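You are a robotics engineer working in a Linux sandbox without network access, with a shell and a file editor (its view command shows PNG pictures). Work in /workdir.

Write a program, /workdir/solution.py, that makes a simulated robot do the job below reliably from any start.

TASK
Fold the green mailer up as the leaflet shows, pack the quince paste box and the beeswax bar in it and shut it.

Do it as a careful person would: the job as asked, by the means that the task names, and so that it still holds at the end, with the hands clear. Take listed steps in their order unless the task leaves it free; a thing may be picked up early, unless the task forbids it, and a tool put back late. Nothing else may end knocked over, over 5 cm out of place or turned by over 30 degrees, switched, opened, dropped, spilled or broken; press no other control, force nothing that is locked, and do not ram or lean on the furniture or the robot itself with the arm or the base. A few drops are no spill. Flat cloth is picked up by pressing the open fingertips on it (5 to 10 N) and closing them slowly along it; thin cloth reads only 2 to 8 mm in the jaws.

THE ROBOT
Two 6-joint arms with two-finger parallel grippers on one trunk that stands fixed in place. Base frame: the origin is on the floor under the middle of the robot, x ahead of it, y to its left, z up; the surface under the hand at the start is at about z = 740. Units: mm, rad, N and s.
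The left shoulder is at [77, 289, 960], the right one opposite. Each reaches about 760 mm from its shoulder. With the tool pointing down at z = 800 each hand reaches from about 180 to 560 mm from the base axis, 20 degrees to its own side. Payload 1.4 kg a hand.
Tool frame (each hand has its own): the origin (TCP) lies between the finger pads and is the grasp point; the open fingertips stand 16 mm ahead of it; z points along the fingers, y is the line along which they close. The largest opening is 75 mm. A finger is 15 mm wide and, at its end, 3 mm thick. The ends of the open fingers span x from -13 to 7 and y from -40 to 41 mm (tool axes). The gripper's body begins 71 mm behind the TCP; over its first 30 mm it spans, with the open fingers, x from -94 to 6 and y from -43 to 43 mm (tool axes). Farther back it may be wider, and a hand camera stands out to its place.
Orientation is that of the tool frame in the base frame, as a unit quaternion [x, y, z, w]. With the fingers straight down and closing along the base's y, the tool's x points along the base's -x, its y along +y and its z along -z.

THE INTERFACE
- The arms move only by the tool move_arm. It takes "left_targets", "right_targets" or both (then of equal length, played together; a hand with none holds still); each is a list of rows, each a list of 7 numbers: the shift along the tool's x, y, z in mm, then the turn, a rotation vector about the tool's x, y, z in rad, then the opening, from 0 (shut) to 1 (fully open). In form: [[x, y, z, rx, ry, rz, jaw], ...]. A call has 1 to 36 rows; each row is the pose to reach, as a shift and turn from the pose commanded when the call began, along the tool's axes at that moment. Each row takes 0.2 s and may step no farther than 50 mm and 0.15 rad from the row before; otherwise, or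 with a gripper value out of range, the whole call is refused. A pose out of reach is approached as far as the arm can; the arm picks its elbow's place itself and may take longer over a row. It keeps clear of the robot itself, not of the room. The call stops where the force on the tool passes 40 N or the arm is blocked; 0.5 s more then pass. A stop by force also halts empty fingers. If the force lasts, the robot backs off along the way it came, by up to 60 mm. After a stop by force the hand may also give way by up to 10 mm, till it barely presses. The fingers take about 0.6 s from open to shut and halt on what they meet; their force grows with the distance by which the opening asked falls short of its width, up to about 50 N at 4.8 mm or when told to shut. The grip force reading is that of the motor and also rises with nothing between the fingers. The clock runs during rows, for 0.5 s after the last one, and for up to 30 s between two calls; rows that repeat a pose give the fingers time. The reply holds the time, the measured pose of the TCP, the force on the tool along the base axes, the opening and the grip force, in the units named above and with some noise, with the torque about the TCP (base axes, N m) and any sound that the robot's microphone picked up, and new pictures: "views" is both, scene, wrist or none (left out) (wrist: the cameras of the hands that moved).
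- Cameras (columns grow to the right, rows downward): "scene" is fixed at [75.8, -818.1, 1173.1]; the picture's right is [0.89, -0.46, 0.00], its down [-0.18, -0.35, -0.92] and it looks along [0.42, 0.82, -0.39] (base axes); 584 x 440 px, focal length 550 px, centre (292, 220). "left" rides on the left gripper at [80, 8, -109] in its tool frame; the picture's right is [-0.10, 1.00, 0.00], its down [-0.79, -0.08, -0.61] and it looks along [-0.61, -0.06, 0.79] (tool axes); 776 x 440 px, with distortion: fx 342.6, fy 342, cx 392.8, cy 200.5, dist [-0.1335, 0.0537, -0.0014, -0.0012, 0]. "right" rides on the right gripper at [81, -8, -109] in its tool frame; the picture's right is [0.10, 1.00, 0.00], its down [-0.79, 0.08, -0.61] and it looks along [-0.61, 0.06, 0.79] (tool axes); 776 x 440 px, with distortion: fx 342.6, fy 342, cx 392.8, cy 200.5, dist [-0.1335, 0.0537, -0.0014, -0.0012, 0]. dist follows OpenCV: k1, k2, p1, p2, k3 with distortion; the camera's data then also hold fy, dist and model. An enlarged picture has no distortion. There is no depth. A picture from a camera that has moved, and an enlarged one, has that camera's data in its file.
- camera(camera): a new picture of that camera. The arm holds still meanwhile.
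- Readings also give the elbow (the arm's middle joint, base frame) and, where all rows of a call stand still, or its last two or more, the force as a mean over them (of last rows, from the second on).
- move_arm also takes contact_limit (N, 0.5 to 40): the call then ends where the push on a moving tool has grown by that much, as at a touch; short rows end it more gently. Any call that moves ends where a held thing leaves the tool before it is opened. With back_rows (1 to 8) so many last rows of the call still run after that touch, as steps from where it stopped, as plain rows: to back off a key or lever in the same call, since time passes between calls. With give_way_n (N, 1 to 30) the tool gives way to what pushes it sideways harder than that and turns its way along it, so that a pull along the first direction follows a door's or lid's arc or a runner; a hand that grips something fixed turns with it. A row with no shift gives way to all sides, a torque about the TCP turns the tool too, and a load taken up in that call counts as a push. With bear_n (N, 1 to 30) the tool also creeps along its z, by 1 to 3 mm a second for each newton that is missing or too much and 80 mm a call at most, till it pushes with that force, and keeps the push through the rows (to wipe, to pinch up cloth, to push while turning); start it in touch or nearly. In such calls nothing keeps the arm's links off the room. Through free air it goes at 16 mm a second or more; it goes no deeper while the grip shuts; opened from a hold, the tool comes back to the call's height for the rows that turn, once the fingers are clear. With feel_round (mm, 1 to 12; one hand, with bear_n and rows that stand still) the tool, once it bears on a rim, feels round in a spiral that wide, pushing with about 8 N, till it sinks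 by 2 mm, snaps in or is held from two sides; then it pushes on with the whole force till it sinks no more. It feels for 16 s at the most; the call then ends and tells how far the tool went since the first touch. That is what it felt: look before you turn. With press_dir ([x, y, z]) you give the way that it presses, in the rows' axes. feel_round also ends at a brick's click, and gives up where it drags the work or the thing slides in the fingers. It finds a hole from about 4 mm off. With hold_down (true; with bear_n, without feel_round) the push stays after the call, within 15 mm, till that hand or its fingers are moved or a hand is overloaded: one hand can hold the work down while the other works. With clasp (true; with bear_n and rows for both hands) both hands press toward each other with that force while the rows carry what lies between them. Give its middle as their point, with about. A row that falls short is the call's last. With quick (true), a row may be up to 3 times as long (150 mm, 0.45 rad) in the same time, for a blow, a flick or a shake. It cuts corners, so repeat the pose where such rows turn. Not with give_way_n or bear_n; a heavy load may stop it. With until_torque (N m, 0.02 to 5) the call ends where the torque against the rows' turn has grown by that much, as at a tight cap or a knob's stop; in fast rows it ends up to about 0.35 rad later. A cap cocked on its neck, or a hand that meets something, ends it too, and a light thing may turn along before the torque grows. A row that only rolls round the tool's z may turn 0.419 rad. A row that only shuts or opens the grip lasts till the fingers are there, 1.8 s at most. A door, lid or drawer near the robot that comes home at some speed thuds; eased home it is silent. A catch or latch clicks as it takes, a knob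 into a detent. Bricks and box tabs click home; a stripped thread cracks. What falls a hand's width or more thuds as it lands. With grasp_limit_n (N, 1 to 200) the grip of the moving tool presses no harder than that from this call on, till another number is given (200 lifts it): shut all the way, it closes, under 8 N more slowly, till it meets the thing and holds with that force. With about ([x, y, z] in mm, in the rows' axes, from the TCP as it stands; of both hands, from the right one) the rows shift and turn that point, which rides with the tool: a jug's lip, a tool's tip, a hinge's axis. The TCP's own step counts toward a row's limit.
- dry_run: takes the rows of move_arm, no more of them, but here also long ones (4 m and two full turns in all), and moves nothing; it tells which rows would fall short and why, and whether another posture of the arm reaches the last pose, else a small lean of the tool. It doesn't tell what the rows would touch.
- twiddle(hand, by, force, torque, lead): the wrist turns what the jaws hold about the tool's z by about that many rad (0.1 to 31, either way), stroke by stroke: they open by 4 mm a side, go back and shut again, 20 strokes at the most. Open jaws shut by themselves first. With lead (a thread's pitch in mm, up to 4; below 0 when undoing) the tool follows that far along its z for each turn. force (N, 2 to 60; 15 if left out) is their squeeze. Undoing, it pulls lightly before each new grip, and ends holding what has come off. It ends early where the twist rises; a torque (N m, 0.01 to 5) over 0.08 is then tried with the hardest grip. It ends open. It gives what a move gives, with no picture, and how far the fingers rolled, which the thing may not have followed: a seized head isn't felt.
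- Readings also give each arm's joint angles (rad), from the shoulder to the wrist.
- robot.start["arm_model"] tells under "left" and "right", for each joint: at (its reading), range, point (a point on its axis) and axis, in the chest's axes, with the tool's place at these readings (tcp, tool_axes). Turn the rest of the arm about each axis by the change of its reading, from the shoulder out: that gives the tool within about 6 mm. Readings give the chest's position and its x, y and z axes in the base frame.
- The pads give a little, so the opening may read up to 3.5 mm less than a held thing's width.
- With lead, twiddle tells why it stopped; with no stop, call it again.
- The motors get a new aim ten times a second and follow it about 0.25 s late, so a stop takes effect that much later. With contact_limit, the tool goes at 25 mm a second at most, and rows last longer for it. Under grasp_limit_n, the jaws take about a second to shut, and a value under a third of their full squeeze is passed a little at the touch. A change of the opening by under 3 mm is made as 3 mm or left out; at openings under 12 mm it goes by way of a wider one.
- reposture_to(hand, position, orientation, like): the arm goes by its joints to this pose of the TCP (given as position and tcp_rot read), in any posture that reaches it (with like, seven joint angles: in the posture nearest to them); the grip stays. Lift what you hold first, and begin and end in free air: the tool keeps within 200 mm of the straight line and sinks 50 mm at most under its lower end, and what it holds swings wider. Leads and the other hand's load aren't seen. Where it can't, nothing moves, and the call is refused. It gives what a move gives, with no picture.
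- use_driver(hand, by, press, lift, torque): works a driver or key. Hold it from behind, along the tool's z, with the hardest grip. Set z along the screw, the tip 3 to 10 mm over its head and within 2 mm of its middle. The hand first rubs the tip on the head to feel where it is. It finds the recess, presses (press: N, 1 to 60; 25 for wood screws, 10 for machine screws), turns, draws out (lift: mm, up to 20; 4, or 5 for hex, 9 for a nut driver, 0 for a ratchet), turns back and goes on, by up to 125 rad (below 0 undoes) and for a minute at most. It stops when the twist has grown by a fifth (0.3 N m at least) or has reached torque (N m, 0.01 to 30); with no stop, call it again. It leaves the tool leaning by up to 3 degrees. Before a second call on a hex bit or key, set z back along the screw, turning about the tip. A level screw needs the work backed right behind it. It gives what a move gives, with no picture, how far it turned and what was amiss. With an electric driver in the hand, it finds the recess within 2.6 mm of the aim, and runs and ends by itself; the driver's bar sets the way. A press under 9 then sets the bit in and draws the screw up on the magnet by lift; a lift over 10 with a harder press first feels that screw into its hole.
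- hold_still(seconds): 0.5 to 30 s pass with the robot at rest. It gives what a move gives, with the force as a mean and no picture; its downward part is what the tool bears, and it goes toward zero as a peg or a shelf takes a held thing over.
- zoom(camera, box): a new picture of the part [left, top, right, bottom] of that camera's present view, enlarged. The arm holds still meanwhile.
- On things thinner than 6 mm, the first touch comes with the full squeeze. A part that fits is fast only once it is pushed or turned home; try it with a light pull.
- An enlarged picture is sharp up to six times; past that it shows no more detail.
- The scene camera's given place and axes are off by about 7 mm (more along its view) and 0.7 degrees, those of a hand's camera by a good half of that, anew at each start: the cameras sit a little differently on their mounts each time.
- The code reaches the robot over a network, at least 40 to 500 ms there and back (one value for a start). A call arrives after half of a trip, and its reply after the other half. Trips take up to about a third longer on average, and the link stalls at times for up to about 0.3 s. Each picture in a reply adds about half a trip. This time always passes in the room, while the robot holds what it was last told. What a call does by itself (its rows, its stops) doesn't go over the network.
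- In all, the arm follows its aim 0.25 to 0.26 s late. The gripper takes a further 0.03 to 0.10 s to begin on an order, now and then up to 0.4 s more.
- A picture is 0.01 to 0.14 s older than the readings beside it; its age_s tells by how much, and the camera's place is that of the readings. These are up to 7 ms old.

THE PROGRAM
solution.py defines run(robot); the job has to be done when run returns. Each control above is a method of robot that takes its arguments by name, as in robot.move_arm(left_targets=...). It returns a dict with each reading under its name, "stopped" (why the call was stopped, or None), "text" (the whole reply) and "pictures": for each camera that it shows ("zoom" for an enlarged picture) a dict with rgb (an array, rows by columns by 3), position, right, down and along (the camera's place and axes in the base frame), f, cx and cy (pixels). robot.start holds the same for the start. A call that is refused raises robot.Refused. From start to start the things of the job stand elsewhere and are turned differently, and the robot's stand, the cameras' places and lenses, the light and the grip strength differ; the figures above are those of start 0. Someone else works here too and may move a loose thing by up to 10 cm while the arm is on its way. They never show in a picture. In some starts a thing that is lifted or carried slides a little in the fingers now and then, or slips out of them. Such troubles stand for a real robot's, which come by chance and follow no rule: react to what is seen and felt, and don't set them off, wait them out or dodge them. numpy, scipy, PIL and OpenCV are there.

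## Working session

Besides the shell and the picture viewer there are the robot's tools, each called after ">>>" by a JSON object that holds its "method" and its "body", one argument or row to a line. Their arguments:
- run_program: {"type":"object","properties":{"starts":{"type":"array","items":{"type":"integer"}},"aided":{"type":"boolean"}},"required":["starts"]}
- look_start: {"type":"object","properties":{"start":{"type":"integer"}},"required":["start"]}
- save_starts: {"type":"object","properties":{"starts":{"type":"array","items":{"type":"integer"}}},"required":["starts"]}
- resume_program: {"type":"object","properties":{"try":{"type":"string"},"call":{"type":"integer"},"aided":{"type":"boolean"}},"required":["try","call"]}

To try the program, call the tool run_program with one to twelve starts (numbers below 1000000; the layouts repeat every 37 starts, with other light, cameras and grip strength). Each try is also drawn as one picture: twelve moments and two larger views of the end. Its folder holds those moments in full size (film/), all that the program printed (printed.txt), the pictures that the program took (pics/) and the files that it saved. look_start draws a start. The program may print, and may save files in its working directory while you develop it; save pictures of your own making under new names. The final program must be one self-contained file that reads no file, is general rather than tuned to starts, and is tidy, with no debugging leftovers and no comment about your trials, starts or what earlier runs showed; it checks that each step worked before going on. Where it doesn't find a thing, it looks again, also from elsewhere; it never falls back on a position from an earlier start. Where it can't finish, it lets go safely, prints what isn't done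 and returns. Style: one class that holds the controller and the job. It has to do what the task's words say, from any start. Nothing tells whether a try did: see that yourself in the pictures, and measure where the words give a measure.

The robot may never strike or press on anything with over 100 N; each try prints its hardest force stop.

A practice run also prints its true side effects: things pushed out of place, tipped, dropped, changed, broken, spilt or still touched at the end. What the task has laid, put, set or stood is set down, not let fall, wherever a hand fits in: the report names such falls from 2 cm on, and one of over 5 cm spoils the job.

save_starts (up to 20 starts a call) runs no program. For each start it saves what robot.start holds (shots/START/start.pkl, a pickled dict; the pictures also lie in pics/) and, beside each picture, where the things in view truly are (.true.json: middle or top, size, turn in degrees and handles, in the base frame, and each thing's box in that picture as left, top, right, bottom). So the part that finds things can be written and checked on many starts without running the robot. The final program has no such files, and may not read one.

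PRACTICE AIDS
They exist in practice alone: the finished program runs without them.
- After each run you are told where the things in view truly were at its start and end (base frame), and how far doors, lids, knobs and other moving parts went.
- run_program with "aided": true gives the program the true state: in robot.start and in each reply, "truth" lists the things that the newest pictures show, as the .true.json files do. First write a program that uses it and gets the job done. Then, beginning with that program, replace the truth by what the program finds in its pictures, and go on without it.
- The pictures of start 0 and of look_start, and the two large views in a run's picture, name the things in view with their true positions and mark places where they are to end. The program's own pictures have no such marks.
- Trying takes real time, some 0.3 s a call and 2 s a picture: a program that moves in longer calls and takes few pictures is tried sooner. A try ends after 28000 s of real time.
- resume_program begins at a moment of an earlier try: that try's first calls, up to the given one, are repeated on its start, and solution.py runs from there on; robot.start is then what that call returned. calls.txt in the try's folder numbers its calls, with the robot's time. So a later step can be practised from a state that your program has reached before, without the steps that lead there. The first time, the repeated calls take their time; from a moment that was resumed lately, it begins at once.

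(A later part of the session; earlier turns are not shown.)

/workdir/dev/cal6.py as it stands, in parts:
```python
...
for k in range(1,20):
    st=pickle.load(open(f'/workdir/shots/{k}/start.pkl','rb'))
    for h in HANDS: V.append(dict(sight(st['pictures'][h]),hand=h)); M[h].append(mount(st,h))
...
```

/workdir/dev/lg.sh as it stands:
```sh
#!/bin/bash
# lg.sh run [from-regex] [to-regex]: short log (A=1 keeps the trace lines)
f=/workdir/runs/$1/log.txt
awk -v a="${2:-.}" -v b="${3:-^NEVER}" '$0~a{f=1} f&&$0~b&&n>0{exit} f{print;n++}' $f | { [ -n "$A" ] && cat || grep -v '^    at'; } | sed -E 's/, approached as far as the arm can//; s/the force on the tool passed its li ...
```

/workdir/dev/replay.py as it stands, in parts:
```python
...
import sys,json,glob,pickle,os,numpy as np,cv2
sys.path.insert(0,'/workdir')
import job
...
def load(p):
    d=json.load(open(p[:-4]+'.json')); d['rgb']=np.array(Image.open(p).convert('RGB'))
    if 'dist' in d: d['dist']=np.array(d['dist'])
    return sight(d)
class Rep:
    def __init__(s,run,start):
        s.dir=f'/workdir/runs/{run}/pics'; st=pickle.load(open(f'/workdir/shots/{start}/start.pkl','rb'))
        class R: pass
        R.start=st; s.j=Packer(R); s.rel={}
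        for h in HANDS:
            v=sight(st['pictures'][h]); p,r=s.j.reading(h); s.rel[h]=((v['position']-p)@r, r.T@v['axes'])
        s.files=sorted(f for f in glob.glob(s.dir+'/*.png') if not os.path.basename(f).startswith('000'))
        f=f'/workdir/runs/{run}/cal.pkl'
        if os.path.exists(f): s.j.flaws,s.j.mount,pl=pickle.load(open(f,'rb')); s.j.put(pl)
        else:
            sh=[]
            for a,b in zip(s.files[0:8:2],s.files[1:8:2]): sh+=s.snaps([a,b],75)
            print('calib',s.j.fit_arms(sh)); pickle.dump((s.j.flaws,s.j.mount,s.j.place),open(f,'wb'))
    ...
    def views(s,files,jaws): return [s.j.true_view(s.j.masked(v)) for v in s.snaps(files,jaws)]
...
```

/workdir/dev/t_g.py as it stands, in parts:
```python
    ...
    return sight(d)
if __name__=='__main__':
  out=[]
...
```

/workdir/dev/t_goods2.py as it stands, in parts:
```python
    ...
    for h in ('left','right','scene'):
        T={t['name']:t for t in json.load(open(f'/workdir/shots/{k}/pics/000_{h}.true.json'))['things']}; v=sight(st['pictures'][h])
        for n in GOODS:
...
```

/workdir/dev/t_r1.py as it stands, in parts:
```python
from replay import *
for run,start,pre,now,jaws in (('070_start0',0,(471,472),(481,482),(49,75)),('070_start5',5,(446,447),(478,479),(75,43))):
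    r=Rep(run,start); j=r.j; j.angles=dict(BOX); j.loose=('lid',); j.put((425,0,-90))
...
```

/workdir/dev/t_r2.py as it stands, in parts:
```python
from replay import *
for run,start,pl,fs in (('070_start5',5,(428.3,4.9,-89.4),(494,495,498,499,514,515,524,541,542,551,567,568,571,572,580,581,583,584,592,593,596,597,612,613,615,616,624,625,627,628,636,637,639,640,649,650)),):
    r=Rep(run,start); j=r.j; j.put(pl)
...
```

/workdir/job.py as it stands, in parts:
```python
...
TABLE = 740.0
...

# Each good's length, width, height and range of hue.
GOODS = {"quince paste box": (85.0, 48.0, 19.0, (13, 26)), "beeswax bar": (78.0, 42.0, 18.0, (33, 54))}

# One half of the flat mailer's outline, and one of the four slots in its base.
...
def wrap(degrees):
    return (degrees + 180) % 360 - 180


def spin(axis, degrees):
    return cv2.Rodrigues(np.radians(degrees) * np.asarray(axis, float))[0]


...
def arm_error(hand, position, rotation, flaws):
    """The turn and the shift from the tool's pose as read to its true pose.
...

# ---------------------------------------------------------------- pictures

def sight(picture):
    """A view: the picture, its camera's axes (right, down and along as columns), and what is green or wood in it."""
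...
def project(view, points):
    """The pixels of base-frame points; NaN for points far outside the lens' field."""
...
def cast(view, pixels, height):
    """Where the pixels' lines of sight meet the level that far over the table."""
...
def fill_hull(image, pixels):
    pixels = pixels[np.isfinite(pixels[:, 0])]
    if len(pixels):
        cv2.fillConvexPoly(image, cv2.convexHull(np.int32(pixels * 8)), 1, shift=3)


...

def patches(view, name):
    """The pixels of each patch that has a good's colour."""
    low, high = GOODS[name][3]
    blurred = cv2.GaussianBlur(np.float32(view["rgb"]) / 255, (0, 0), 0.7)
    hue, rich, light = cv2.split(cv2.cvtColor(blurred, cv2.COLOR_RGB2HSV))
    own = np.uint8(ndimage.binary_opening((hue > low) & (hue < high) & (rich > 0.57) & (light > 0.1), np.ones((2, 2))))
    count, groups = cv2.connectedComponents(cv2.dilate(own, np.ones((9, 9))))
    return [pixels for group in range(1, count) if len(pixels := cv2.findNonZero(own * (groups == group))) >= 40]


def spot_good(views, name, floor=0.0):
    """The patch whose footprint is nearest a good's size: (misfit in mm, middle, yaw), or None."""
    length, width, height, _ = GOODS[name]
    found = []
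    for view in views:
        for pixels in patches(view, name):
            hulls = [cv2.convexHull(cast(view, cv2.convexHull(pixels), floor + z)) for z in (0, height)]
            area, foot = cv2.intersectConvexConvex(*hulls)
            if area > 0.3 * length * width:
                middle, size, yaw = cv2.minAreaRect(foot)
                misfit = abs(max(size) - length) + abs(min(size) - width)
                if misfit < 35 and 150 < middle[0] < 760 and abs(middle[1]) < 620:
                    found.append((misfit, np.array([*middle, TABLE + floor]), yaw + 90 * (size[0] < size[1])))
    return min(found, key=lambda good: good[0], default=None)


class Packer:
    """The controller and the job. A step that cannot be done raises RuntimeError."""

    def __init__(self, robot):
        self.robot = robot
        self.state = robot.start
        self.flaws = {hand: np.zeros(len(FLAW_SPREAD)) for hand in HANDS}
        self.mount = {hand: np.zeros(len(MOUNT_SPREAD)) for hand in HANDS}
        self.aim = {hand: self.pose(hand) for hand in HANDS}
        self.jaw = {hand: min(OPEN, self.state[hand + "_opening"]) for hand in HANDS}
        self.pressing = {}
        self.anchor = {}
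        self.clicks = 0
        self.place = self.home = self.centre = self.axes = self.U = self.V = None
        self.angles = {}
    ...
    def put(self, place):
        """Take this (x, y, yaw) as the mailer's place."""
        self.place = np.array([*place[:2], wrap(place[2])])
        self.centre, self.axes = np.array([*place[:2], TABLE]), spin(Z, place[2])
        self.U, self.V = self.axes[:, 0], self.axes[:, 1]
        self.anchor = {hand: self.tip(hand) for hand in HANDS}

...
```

```bash
cd /workdir; cat > dev/t_g2.py <<'E'
import sys,json,glob,os,numpy as np,cv2,pickle
sys.path.insert(0,'/workdir')
from job import *
from PIL import Image,ImageDraw
def items():
    for k in sorted(map(int,os.listdir('/workdir/shots'))):
        st=pickle.load(open(f'/workdir/shots/{k}/start.pkl','rb'))
        for h in ('left','right'):
            T={t['name']:t for t in json.load(open(f'/workdir/shots/{k}/pics/000_{h}.true.json'))['things']}
            yield k,h,sight(st['pictures'][h]),T
if __name__=='__main__':
  for n in GOODS:
    tiles=[]
    for k,h,v,T in items():
        t=T.get(n)
        if not t: continue
        l,tp,r,b=t['box']
        if l<0 or tp<0 or r>776 or b>440 or r-l<25: continue
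        cx,cy=(l+r)//2,(tp+b)//2; w=max(r-l,b-tp)//2+14
        im=v['rgb'].copy(); mk=im.copy()
        for px in patches(v,n): px=px.reshape(-1,2); mk[px[:,1],px[:,0]]=(255,0,255)
        box=(cx-w,cy-w,cx+w,cy+w); a=Image.new('RGB',(160,80)); a.paste(Image.fromarray(im).crop(box).resize((80,80))); a.paste(Image.fromarray(mk).crop(box).resize((80,80)),(80,0))
        ImageDraw.Draw(a).text((1,1),f'{k}{h[0]}',fill='cyan'); tiles.append(a)
    W=Image.new('RGB',(1600,80*((len(tiles)+9)//10)))
    for i,a in enumerate(tiles): W.paste(a,(i%10*160,i//10*80))
    W.save(f'/workdir/pics/g_{n[0]}.png'); print(W.size)
E
python3 dev/t_g2.py; python3 -c "
from PIL import Image
a,b=Image.open('/workdir/pics/g_q.png'),Image.open('/workdir/pics/g_b.png'); W=Image.new('RGB',(1600,a.height+b.height)); W.paste(a); W.paste(b,(0,a.height)); W.save('/workdir/pics/m.png')"
```

```text
Traceback (most recent call last):
  File "/workdir/dev/t_g2.py", line 17, in <module>
    l,tp,r,b=t['box']
             ~^^^^^^^
KeyError: 'box'
Traceback (most recent call last):
  File "<string>", line 3, in <module>
    a,b=Image.open('/workdir/pics/g_q.png'),Image.open('/workdir/pics/g_b.png'); W=Image.new('RGB',(1600,a.height+b.height)); W.paste(a); W.paste(b,(0,a.height)); W.save('/workdir/pics/m.png')
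        ~~~~~~~~~~^^^^^^^^^^^^^^^^^^^^^^^^^
FileNotFoundError: [Errno 2] No such file or directory: '/workdir/pics/g_q.png'
```

View /workdir/pics/m.png

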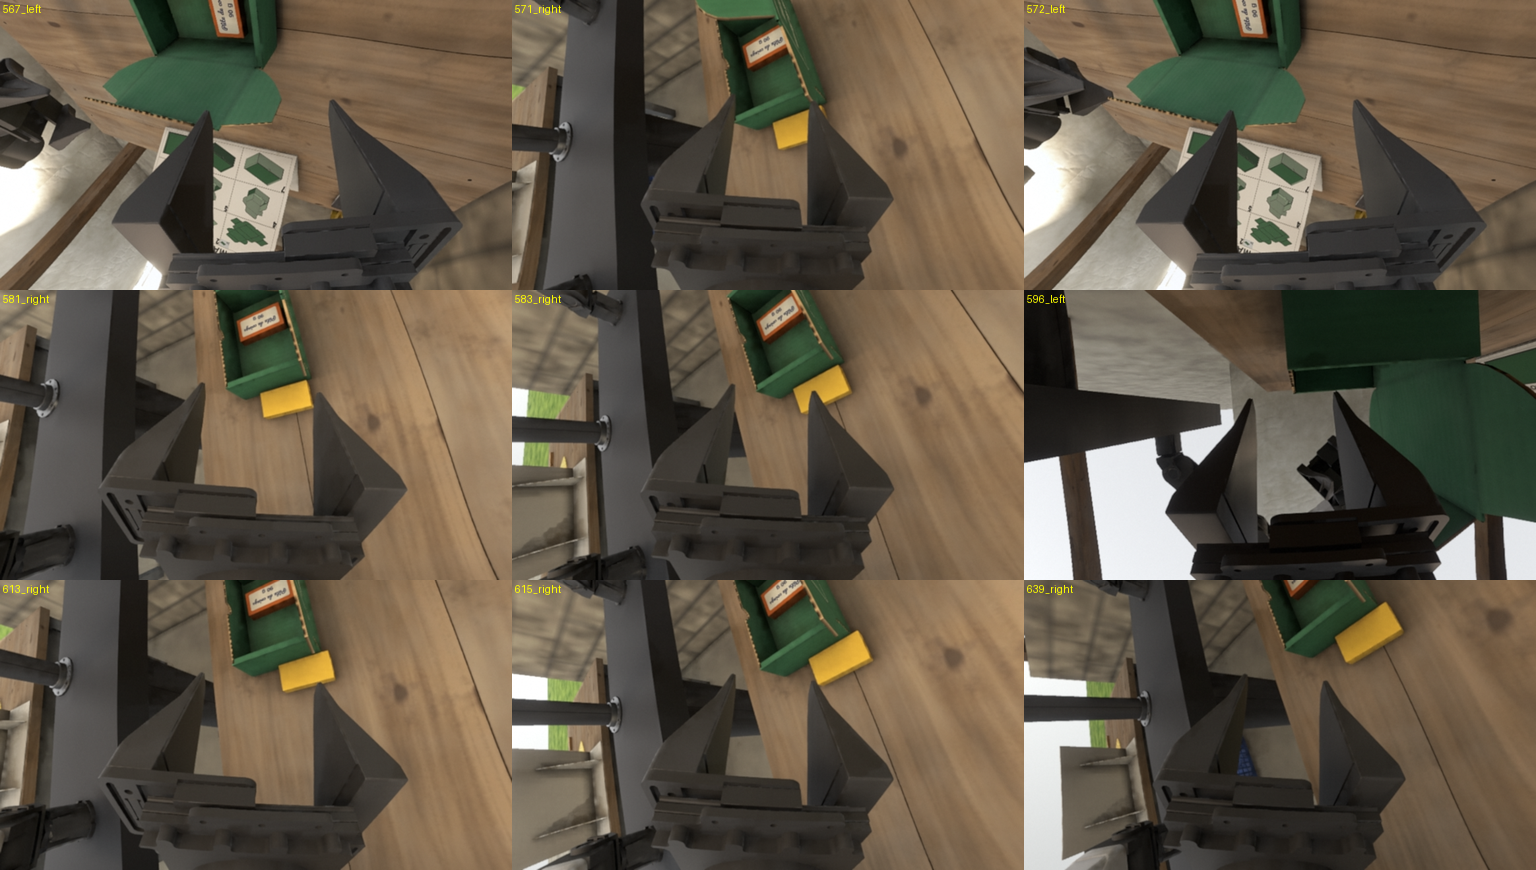

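```bash
cd /workdir; sed -i "s/if not t: continue/if not t or 'box' not in t: continue/" dev/t_g2.py; cat >> dev/t_g2.py <<'E'
  a,b=Image.open('/workdir/pics/g_q.png'),Image.open('/workdir/pics/g_b.png'); W=Image.new('RGB',(1600,a.height+b.height)); W.paste(a); W.paste(b,(0,a.height)); W.save('/workdir/pics/m.png')
E
python3 dev/t_g2.py
```

```text
(1600, 640)
(1600, 560)
```

View /workdir/pics/m.png

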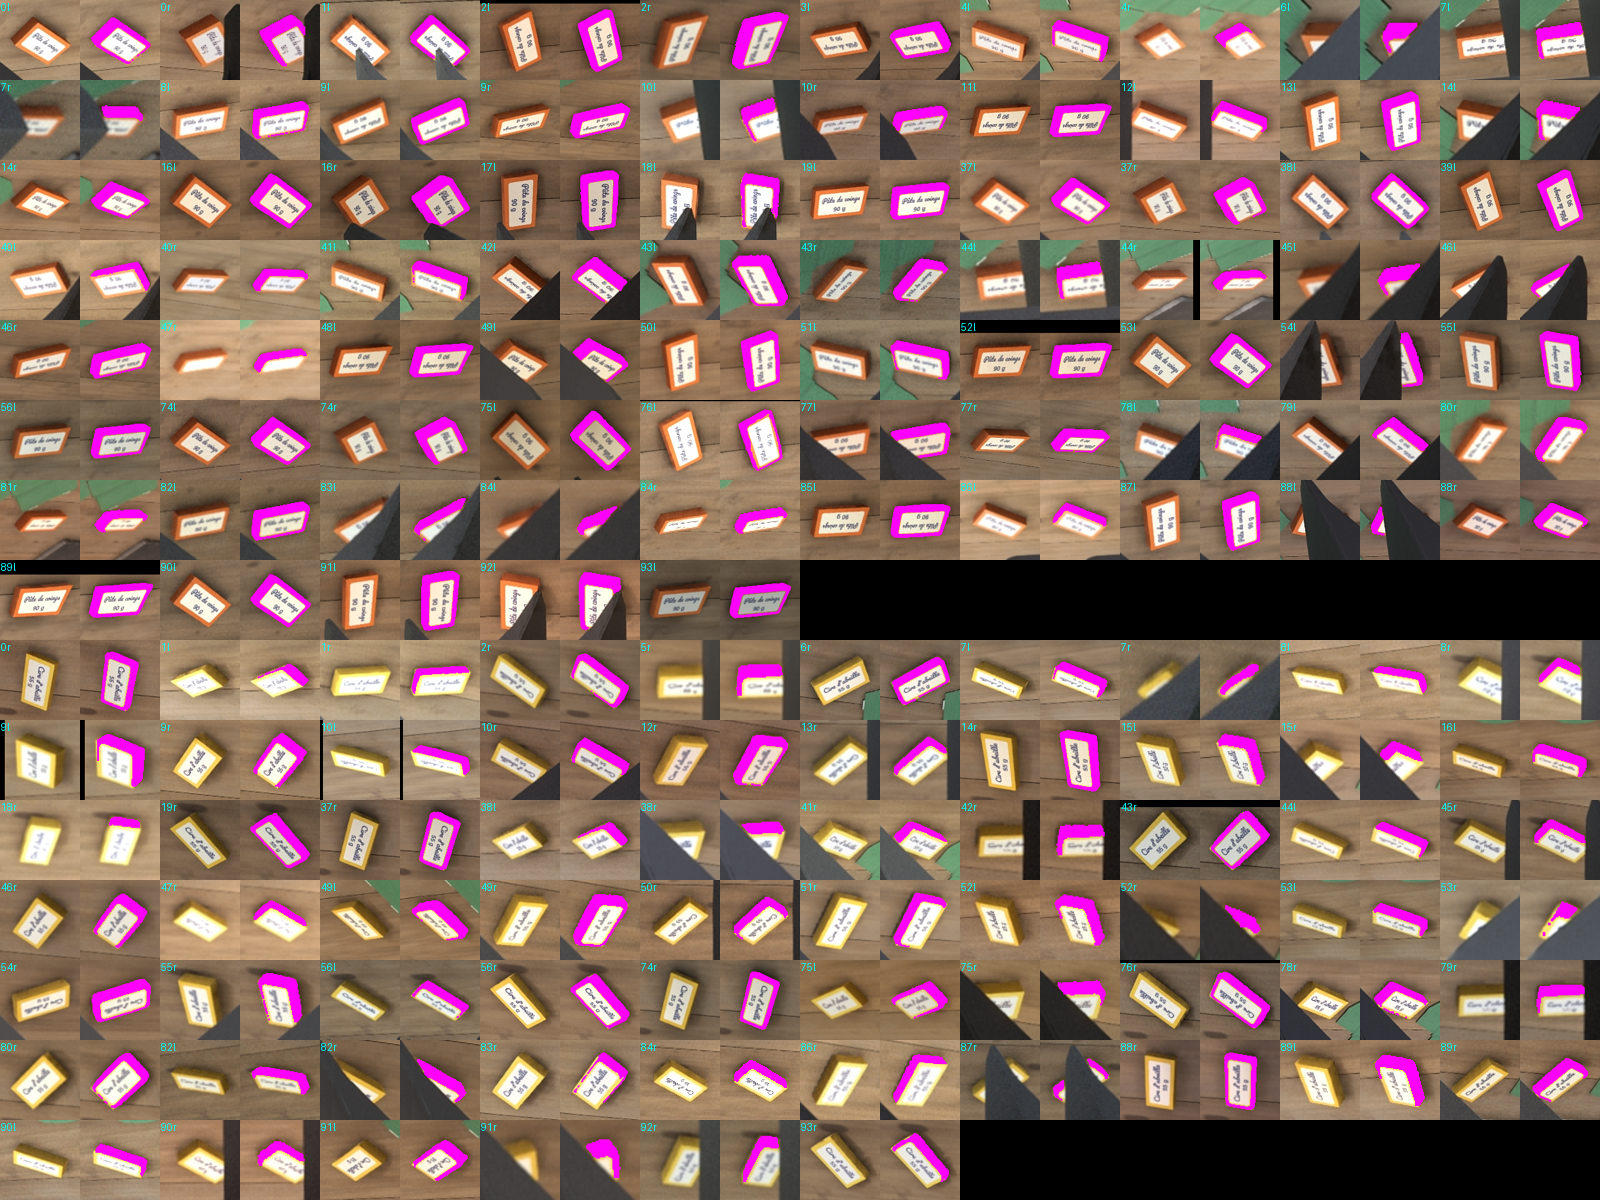

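```bash
cd /workdir; python3 - <<'E'
import re
s=open('job.py').read()
s=s.replace('''# Each good's length, width, height and range of hue.
GOODS = {"quince paste box": (85.0, 48.0, 19.0, (13, 26)), "beeswax bar": (78.0, 42.0, 18.0, (33, 54))}
''','''# Each good's length, width and height; its range of hue; its range of hue and least saturation where light pales it.
GOODS = {"quince paste box": (85.0, 48.0, 19.0, (13, 26), (10, 31, 0.53)),
         "beeswax bar": (78.0, 42.0, 18.0, (33, 54), (43, 66, 0.22))}
CORNERS = np.array([(a, b, c) for a in (0.5, -0.5) for b in (0.5, -0.5) for c in (0.5, -0.5)])
''')
a=s.index('def patches(view, name):'); b=s.index('class Packer:')
s=s[:a]+'''def patches(view, name):
    """The pixels of each patch that has a good's colour, and each pixel's vote for or against that good."""
    (low, high), (pale_low, pale_high, pale_rich) = GOODS[name][3:]
    blurred = cv2.GaussianBlur(np.float32(view["rgb"]) / 255, (0, 0), 0.7)
    hue, rich, light = cv2.split(cv2.cvtColor(blurred, cv2.COLOR_RGB2HSV))
    own = ndimage.binary_opening((hue > low) & (hue < high) & (rich > 0.57) & (light > 0.1), np.ones((2, 2)))
    pale = (hue > pale_low) & (hue < pale_high) & (rich > pale_rich) & (light > 0.6)
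    label = (rich < 0.2) & (light > 0.65)
    votes = np.select([own | pale, np.isnan(view["green"]), label, view["wood"] | (view["green"] > 0.5)], [1, 0, 0.6, -0.6])
    count, groups = cv2.connectedComponents(cv2.dilate(np.uint8(own), np.ones((9, 9))))
    found = [np.argwhere(own & (groups == group))[:, ::-1] for group in range(1, count)]
    return [pixels for pixels in found if len(pixels) >= 40], np.float32(votes)


def fit_good(view, name, votes, place, starts, spread):
    """Climb from these starts to where a good's silhouette gathers most votes; `place` gives its middle and axes.

    Gives the parameters and the silhouette."""
    def silhouette(x):
        middle, axes = place(x)
        pixels = np.clip(np.nan_to_num(project(view, middle + (CORNERS * GOODS[name][:3]) @ axes.T)), 0, votes.shape[::-1])
        corner, far = np.int32(pixels.min(0)), np.int32(pixels.max(0))
        part = votes[corner[1]:far[1] + 1, corner[0]:far[0] + 1]
        shape = np.zeros(np.maximum(part.shape, 1), "u1")
        fill_hull(shape, pixels - corner)
        return (part * shape).sum(), pixels

    ways = np.array([way for way in np.ndindex(3, 3, 3)]) - 1
    for step in (1, 1, 0.6, 0.35, 0.2, 0.12, 0.07, 0.04):
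        starts = [max(x + ways * spread * step, key=lambda x: silhouette(x)[0]) for x in starts]
        starts = sorted(starts, key=lambda x: -silhouette(x)[0])[:int(1 + 3 * step)]
    shape = np.zeros(votes.shape, "u1")
    fill_hull(shape, silhouette(starts[0])[1])
    return starts[0], shape > 0


def spot_good(views, name):
    """The clearest sighting of a good that lies on the table: (clearness up to 1, middle, yaw), or None."""
    def place(x):
        return np.array([*x[:2], TABLE + GOODS[name][2] / 2]), spin(Z, x[2])

    found = []
    for view in views:
        groups, votes = patches(view, name)
        for pixels in groups:
            middle = cast(view, pixels.mean(0), GOODS[name][2] / 2)[0]
            if 150 < middle[0] < 780 and abs(middle[1]) < 640:
                x, shape = fit_good(view, name, votes, place, [np.r_[middle, yaw] for yaw in range(0, 180, 45)], (18, 18, 18))
                clear = votes[shape].sum() / max(shape.sum(), 1500) * shape[pixels[:, 1], pixels[:, 0]].mean() ** 3
                if clear > 0.15:
                    found.append((clear, np.array([*x[:2], TABLE]), x[2]))
    return max(found, key=lambda good: good[0], default=None)


'''+s[b:]
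open('job.py','w').write(s)
E
cat > dev/t_g2.py <<'E'
import sys,json,glob,os,numpy as np,cv2,pickle,time
sys.path.insert(0,'/workdir')
import job
from job import *
from PIL import Image,ImageDraw
def items():
    for k in sorted(map(int,os.listdir('/workdir/shots'))):
        st=pickle.load(open(f'/workdir/shots/{k}/start.pkl','rb'))
        for h in ('left','right'):
            T={t['name']:t for t in json.load(open(f'/workdir/shots/{k}/pics/000_{h}.true.json'))['things']}
            yield k,h,sight(st['pictures'][h]),T
def tile(v,n,mid,axes,text,size=80):
    px=project(v,mid+(CORNERS*GOODS[n][:3])@axes.T); c=px.mean(0); w=np.ptp(px,axis=0).max()/2+10; box=np.int32([c[0]-w,c[1]-w,c[0]+w,c[1]+w]); k=size/(box[2]-box[0])
    im=np.array(Image.fromarray(v['rgb']).crop(tuple(box)).resize((size,size),Image.BICUBIC))
    cv2.polylines(im,[cv2.convexHull(np.int32(((px+0.5-box[:2])*k-0.5)*8))],True,(0,0,255),1,cv2.LINE_AA,3)
    a=Image.fromarray(im); ImageDraw.Draw(a).text((1,1),text,fill='cyan'); return a
def sheet(tiles,size,cols):
    W=Image.new('RGB',(size*cols,size*((len(tiles)+cols-1)//cols)))
    for i,a in enumerate(tiles): W.paste(a,(i%cols*size,i//cols*size))
    W.save('/workdir/pics/m.png')
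if __name__=='__main__':
  tiles=[]; t0=time.time(); err=[]
  for n in GOODS:
    for k,h,v,T in items():
        t=T.get(n); g=spot_good([v],n)
        if g:
            d=np.linalg.norm(g[1][:2]-t['centre'][:2]) if t else 999
            if d>110: print('FALSE',k,h,n,g)
            else: err.append((g[0],abs(wrap(2*(g[2]-t['yaw'])))/2))
            tiles.append(tile(v,n,g[1]+Z*GOODS[n][2]/2,spin(Z,g[2]),f'{k}{h[0]} {g[0]:.2f}',100))
        elif t and 'box' in t and min(t['box'][:2])>0 and t['box'][2]<776: print('miss',k,h,n[0],t['box'][2]-t['box'][0],end='; ')
  sheet(tiles,100,16); print(time.time()-t0); e=np.array(err)
  for a,b in ((0,.3),(.3,.45),(.45,.6),(.6,1)): m=(e[:,0]>a)&(e[:,0]<=b); print(a,m.sum(),np.percentile(e[m,1],[50,90,100]).round())
E
python3 dev/t_g2.py
```

```text
miss 6 left q 29; FALSE 7 right quince paste box (np.float64(0.27172163792261683), array([768.87628174, 378.03606567, 740.        ]), np.float64(87.66000000000001))
miss 45 left q 41; miss 75 left q 91; miss 80 left q 23; miss 84 left q 42; miss 88 left q 80; miss 7 right b 33; miss 17 right b 19; miss 44 right b 16; miss 52 right b 26; miss 81 right b 20; miss 91 right b 25; 34.377073526382446
0 17 [ 4. 13. 89.]
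0.3 27 [ 3. 13. 82.]
0.45 66 [ 2. 10. 89.]
0.6 49 [ 1.  5. 77.]
```

View /workdir/pics/m.png

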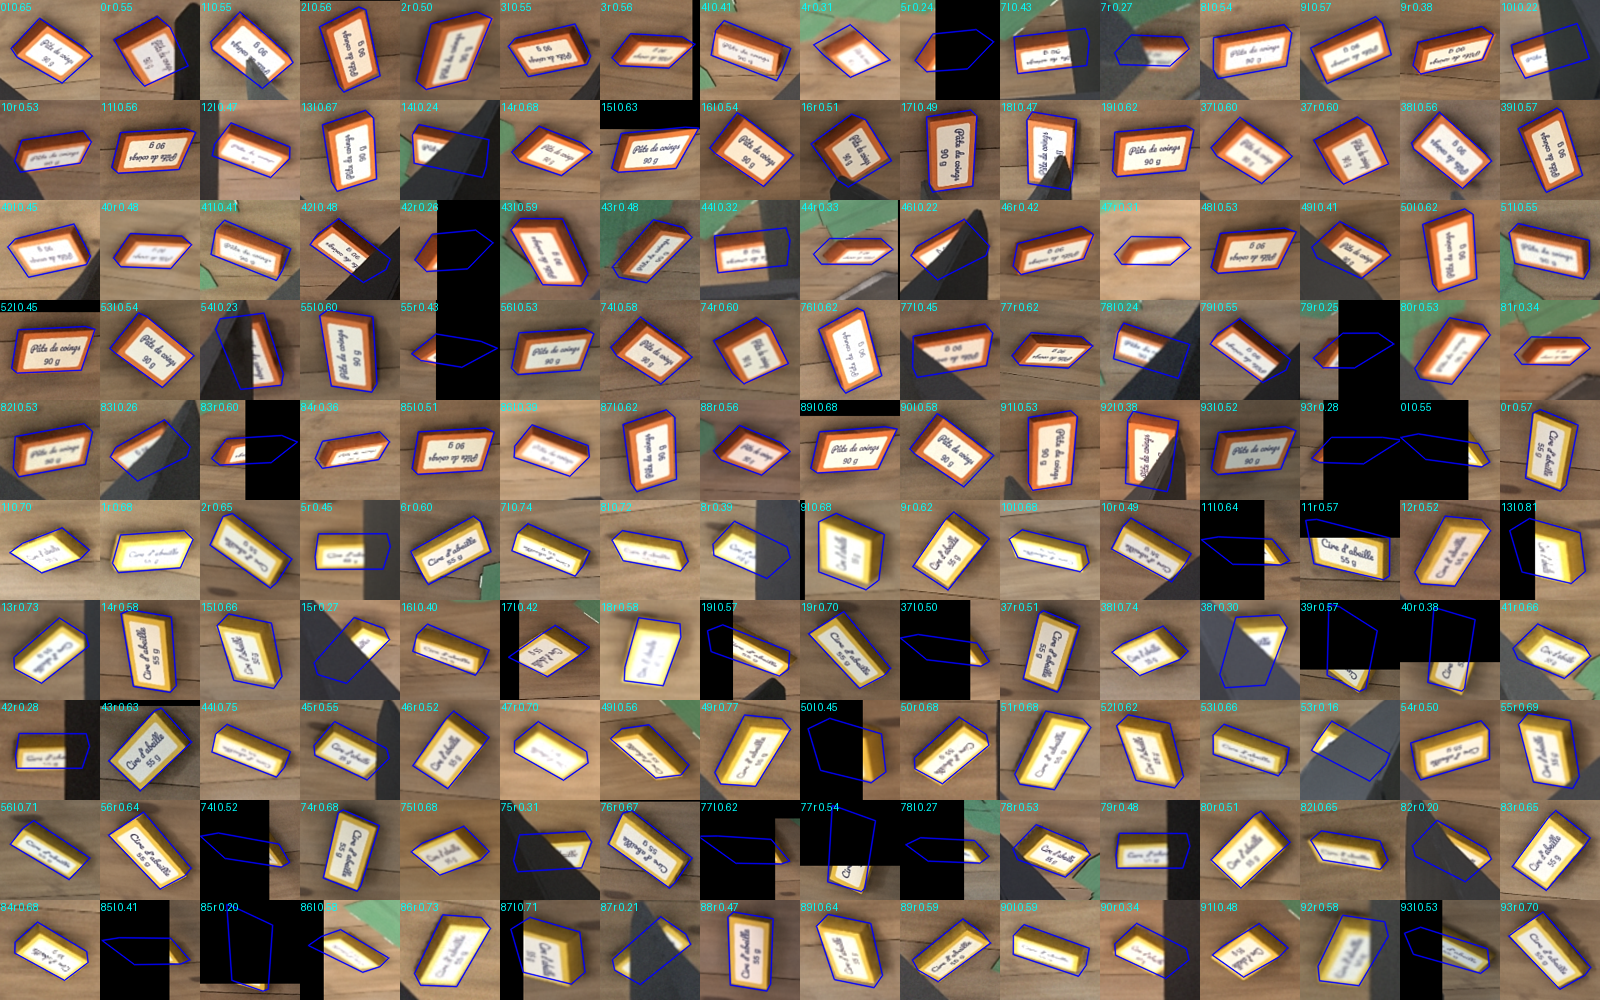

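```bash
cd /workdir; python3 - <<'E'
s=open('job.py').read()
a=s.index('def patches(view, name):'); b=s.index('class Packer:')
s=s[:a]+'''def patches(view, name):
    """The pixels of each patch that has a good's colour, and each pixel's vote for or against that good."""
    (low, high), (pale_low, pale_high, pale_rich) = GOODS[name][3:]
    blurred = cv2.GaussianBlur(np.float32(view["rgb"]) / 255, (0, 0), 0.7)
    hue, rich, light = cv2.split(cv2.cvtColor(blurred, cv2.COLOR_RGB2HSV))
    own = ndimage.binary_opening((hue > low) & (hue < high) & (rich > 0.57) & (light > 0.1), np.ones((2, 2)))
    pale = (hue > pale_low) & (hue < pale_high) & (rich > pale_rich) & (light > 0.6)
    label, other = (rich < 0.2) & (light > 0.65), view["wood"] | (view["green"] > 0.5)
    votes = np.float32(np.select([pale, np.isnan(view["green"]), label, other], [1, 0, 0.6, -0.8]))
    count, groups = cv2.connectedComponents(cv2.dilate(np.uint8(own), np.ones((9, 9))))
    found = [pixels for group in range(1, count) if len(pixels := np.argwhere(own & (groups == group))[:, ::-1]) >= 40]
    for pixels in found:
        fill_hull(votes, pixels)
    return found, votes


def fit_good(view, name, votes, place, starts, spread):
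    """Climb from these starts to where a good's silhouette gathers most votes; `place` gives its middle and axes.

    Gives the parameters, the silhouette's outline, and its votes as a share of its area."""
    def outline(x):
        middle, axes = place(x)
        return cv2.convexHull(np.float32(np.nan_to_num(project(view, middle + (CORNERS * GOODS[name][:3]) @ axes.T))))[:, 0]

    def score(x):
        pixels = outline(x)
        left, top, right, bottom = np.int32(np.maximum(np.r_[pixels.min(0), pixels.max(0) + 1], 0))
        part = votes[top:bottom, left:right]
        shape = np.zeros(np.maximum(part.shape, 1), "u1")
        fill_hull(shape, pixels - (left, top))
        return (part * shape).sum()

    ways = (np.array(list(np.ndindex(3, 3, 3))) - 1) * spread
    for step in (1, 1, 0.6, 0.35, 0.2, 0.2, 0.12, 0.07, 0.04):
        starts = sorted((max(x + ways * step, key=score) for x in starts), key=score)[-int(1 + 3 * step):]
    best = starts[-1]
    return best, outline(best), score(best) / max(cv2.contourArea(outline(best)), 1500)


def spot_good(views, name):
    """The clearest sighting of a good that lies on the table: (clearness up to 1, middle, yaw), or None."""
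    def place(x):
        return np.array([*x[:2], TABLE + GOODS[name][2] / 2]), spin(Z, x[2])

    found = []
    for view in views:
        groups, votes = patches(view, name)
        for pixels in groups:
            middle = cast(view, pixels.mean(0), GOODS[name][2] / 2)[0]
            if 150 < middle[0] < 780 and abs(middle[1]) < 640:
                starts = [np.r_[middle, yaw] for yaw in range(0, 180, 45)]
                x, outline, clear = fit_good(view, name, votes, place, starts, (18, 18, 18))
                within = np.mean([cv2.pointPolygonTest(outline, pixel, True) > -3 for pixel in pixels[::7].tolist()])
                if clear * within ** 3 > 0.2:
                    found.append((clear * within ** 3, np.array([*x[:2], TABLE]), x[2]))
    return max(found, key=lambda good: good[0], default=None)


'''+s[b:]
open('job.py','w').write(s)
E
python3 dev/t_g2.py | tail -6
cat > dev/t_r3.py <<'E'
from replay import *
from t_g2 import tile,sheet
Q,B=GOODS
tiles=[]
for run,start,pl,fs in (('070_start0',0,(424.7,3.4,-90.7),((481,Q),(484,Q),(502,B),(505,B))),('070_start5',5,(428.3,4.9,-89.4),((455,Q),(459,Q),(479,B),(481,B)))):
    r=Rep(run,start); j=r.j; j.put(pl)
    for f,n in fs:
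        v=r.views([f],GOODS[n][1]+1)[0]; h=v['hand']; t,s=arm_error(h,*v['tool'],j.flaws[h]); R=t@v['tool'][1]; tip=v['tool'][0]+s+R@(0,0,16)
        lev=R@spin(Y,-27)
        def place(x): return tip+lev@(-x[0],0,x[1]), lev@spin(Y,x[2])
        x,o,c=fit_good(v,n,patches(v,n)[1],place,[np.array([6,0,p]) for p in(-30,0,30)],(8,5,12))
        print(run,f,x,round(c,2),lev[:,2],(place(x)[0]+(CORNERS*GOODS[n][:3])@place(x)[1].T)[:,2].min()-TABLE); tiles.append(tile(v,n,*place(x),str(f),260))
r=Rep('070_start1',1)
for f in (34,36,39,53):
    v=r.views([f],75)[0]; g=spot_good([v],B); print(g); tiles.append(tile(v,B,g[1]+Z*9,spin(Z,g[2]),str(f),260))
sheet(tiles,260,6)
E
cd dev; python3 t_r3.py
```

```text
miss 6 left q 29; FALSE 7 right quince paste box (np.float64(0.3129333257675171), array([767.97628174, 377.31606567, 740.        ]), np.float64(86.76))
miss 45 left q 41; miss 80 left q 23; miss 84 left q 42; miss 88 left q 80; miss 7 right b 33; miss 17 right b 19; miss 44 right b 16; miss 52 right b 26; miss 53 right b 33; miss 91 right b 25; 37.01228928565979
0 16 [ 3. 48. 86.]
0.3 14 [ 6. 13. 80.]
0.45 9 [4. 8. 8.]
0.6 87 [2. 5. 9.]
070_start0 481 [-7.  17.9 72.5] 0.88 [ 0.8 -0.  -0.6] 45.70054480683507
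070_start0 484 [-6.6 17.9 72.5] 0.82 [ 0.8 -0.  -0.6] 55.91250446560343
070_start0 502 [ 4.2  6.  54.8] 0.99 [ 0.8 -0.  -0.6] 76.18103833871328
070_start0 505 [ 4.2  5.7 54.8] 0.99 [ 0.8 -0.1 -0.6] 82.68051081233762
070_start5 455 [ 7.   1.2 54.8] 0.98 [ 0.8  0.  -0.6] 80.01522111493694
070_start5 459 [ 7.4  2.3 54.4] 0.99 [ 0.8 -0.  -0.6] 87.76252306131744
070_start5 479 [-2.  12.9 58.6] 0.91 [ 0.8 -0.  -0.6] 63.40217922116665
070_start5 481 [-2.7 17.6 58.1] 0.97 [ 0.8 -0.  -0.6] 68.36976635961992
calib (np.float64(0.6209677419354839), np.float64(0.8857142857142857))
(np.float64(0.8247632384300232), array([ 483.7, -198. ,  740. ]), np.float64(108.9))
(np.float64(0.8691389560699463), array([ 483.1, -198.1,  740. ]), np.float64(110.52))
(np.float64(0.8068854212760925), array([ 483.5, -197.1,  740. ]), np.float64(108.18))
(np.float64(0.8636838793754578), array([ 483.1, -198.9,  740. ]), np.float64(110.16000000000001))
```

```bash
cd /workdir/dev; sed -i 's/lev=R@spin(Y,-27)/lev=R@spin(Y,27)/' t_r3.py; python3 t_r3.py
```

```text
070_start0 481 [10.6 17.7 19.9] 0.95 [-0.  0. -1.] 43.29005468435162
070_start0 484 [ 9.  17.6 22.1] 0.94 [-0.  0. -1.] 51.97954744052129
070_start0 502 [7.3 0.  0.8] 0.99 [-0. -0. -1.] 76.22763012752932
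070_start0 505 [8.2 0.4 0.4] 1.01 [-0.  0. -1.] 82.47282163641432
070_start5 455 [ 5.6 -4.9  0.6] 0.99 [-0. -0. -1.] 80.05117098353014
070_start5 459 [ 5.4 -5.   0.8] 0.99 [-0.  0. -1.] 87.80511661382411
070_start5 479 [16.  14.1  1.8] 0.99 [ 0. -0. -1.] 60.409088980452225
070_start5 481 [13.  12.6  4. ] 0.98 [ 0. -0. -1.] 68.36950101578122
(np.float64(0.8247632384300232), array([ 483.7, -198. ,  740. ]), np.float64(108.9))
(np.float64(0.8691389560699463), array([ 483.1, -198.1,  740. ]), np.float64(110.52))
(np.float64(0.8068854212760925), array([ 483.5, -197.1,  740. ]), np.float64(108.18))
(np.float64(0.8636838793754578), array([ 483.1, -198.9,  740. ]), np.float64(110.16000000000001))
```

View /workdir/pics/m.png

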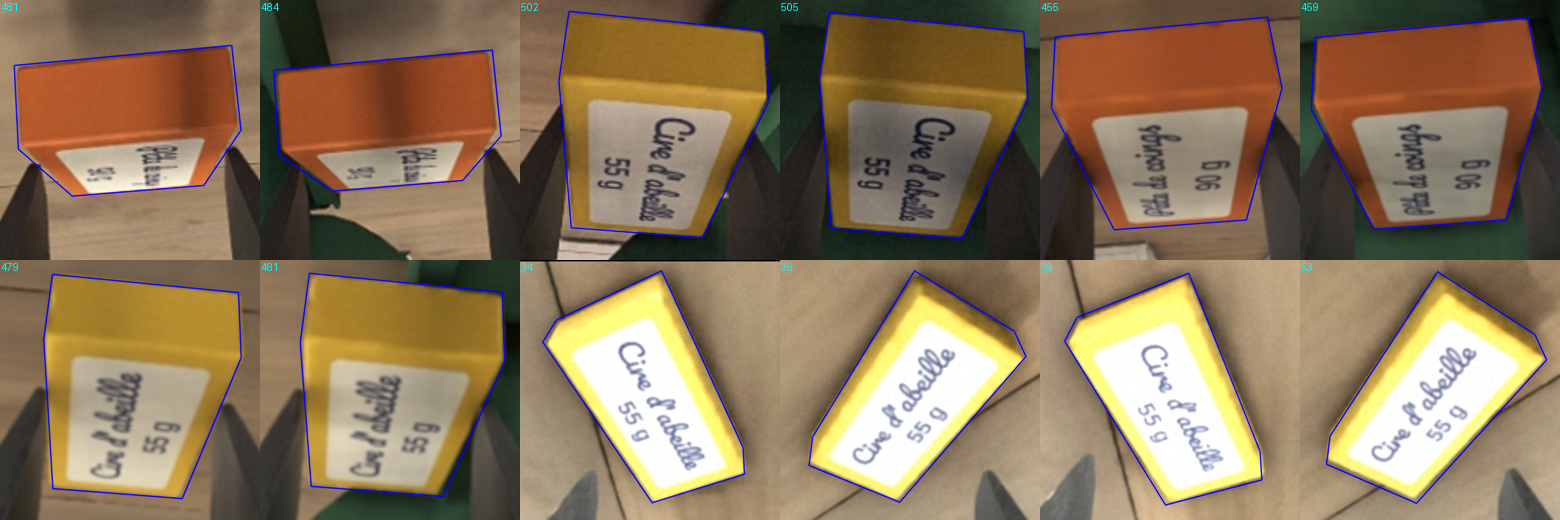

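```bash
cd /workdir; A=1 dev/lg.sh 069_start12 "crease_tuck" "fold_wings" | head -60
```

```text
==== crease_tuck  call 477 t850
  look32 l+r [0.87] [422,-5,-89] err [-1,-3,0] lid=-4(-2) tuck=6(-1) | 
    at [100,67,176] err [2,0,1] lag [-2,0,-1] F [2,4,0]
    at [55,64,145] err [-3,-1,1] lag [0,1,-2] F [0,1,2]
  crease_tuck r [55,65,144] lag [0,0,-1] F [0,-3,1] open 2.2
    at [58,46,145] err [0,0,1] lag [0,0,-2] F [0,5,0]
    at [60,30,141] err [2,0,2] lag [-2,0,-4] F [0,3,0]
  crease_tuck r [59,29,139] lag [-1,0,-2] F [1,-4,8] open 2.2
  look33 l [0.83] [419,-10,-89] err [-1,-4,0] lid=21(22) | lid=22
==== bend_tuck  call 490 t872
    at [-16,10,220] err [-1,0,1] lag [1,0,-1] F [3,6,3] holder [54,31,139] [1,-2,6]
    at [-12,1,207] err [4,13,2] lag [-3,-12,-4] F [2,6,2] holder [54,30,138] [2,-3,5]
    at [-11,-7,195] err [5,16,7] lag [-9,-27,-11] F [0,7,5] holder [54,28,137] [3,-4,4]
    at [-8,-11,185] err [8,22,17] lag [-14,-40,-25] F [-2,8,10] holder [54,26,136] [4,-5,2]
    at [-1,-5,177] err [13,30,25] lag [-20,-48,-36] F [-4,5,13] holder [54,26,136] [3,-5,2]
    at [1,-1,173] err [15,29,30] lag [-22,-46,-43] F [-2,4,14] holder [54,26,136] [2,-6,3]
    at [2,1,171] err [15,31,29] lag [-23,-46,-43] F [-2,2,13] holder [54,26,136] [3,-6,2]
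    at [58,50,144] err [0,2,0] lag [1,0,-2] F [-2,-4,3]
    at [60,71,143] err [2,2,-1] lag [-1,-1,-1] F [-3,-4,2]
  !! 504 897.6 ['right hand out of reach: row 2 (row 2: joint 4 at its end (1 is at the shoulder); short by 7.0 mm and 0.07 rad)']
  look34 l+r [0.66,0.66] [425,-8,-89] err [3,0,0] lid=-3(-5) tuck=11(12) | back=91 lid=-5 tuck=12
    at [97,67,177] err [0,3,2] lag [0,-3,-2] F [1,3,1]
    at [58,60,146] err [0,-3,2] lag [0,0,-4] F [1,1,1]
  crease_tuck r [58,60,146] lag [1,-1,-4] F [0,-3,-1] open 2.2
    at [57,44,146] err [-1,-2,3] lag [1,1,-7] F [3,2,6]
    at [57,29,142] err [-1,-1,3] lag [3,2,-11] F [1,0,6]
  crease_tuck r [56,29,141] lag [3,1,-2] F [2,-2,7] open 2.2
  look35 l [0.86] [424,-11,-89] err [1,-4,0] lid=22(24) | lid=24
==== bend_tuck  call 516 t915
    at [-16,10,218] err [-1,0,-1] lag [1,0,1] F [3,6,2] holder [54,31,141] [0,-4,7]
    at [-11,-4,209] err [5,7,3] lag [-3,-6,-3] F [3,7,2] holder [54,30,141] [1,-4,5]
    at [-12,-7,195] err [4,15,7] lag [-7,-19,-9] F [1,7,5] holder [53,28,140] [2,-2,3]
    at [-8,-25,176] err [7,6,8] lag [-14,-23,-17] F [3,6,5] holder [53,27,139] [2,-2,2]
    at [-11,-33,155] err [3,-1,2] lag [-13,-16,-14] F [2,3,4] holder [53,28,139] [1,-2,3]
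    at [-14,-34,142] err [0,-7,-1] lag [-11,-8,-11] F [1,1,5] holder [53,28,140] [2,-2,2]
    at [-16,-31,140] err [-2,-4,-3] lag [-10,-5,-9] F [-2,-3,3] holder [53,29,140] [1,-1,4]
    at [57,50,146] err [-1,2,2] lag [5,-1,-4] F [-4,-4,4]
    at [59,72,145] err [1,2,2] lag [5,-4,-6] F [-1,-3,4]
  !! 529 939.1 ['right hand out of reach: row 7 (row 7: joint 4 at its end (1 is at the shoulder); short by 6.0 mm and 0.0 rad)']
  !! 530 940.8 ['right hand out of reach: row 3 (row 3: joint 4 at its end (1 is at the shoulder); short by 14.0 mm and 0.14 rad)']
  look36 l+r [0.59,0.59] [430,-7,-89] err [3,0,0] lid=-3(-4) tuck=62(55) | lid=-4 tuck=55
```

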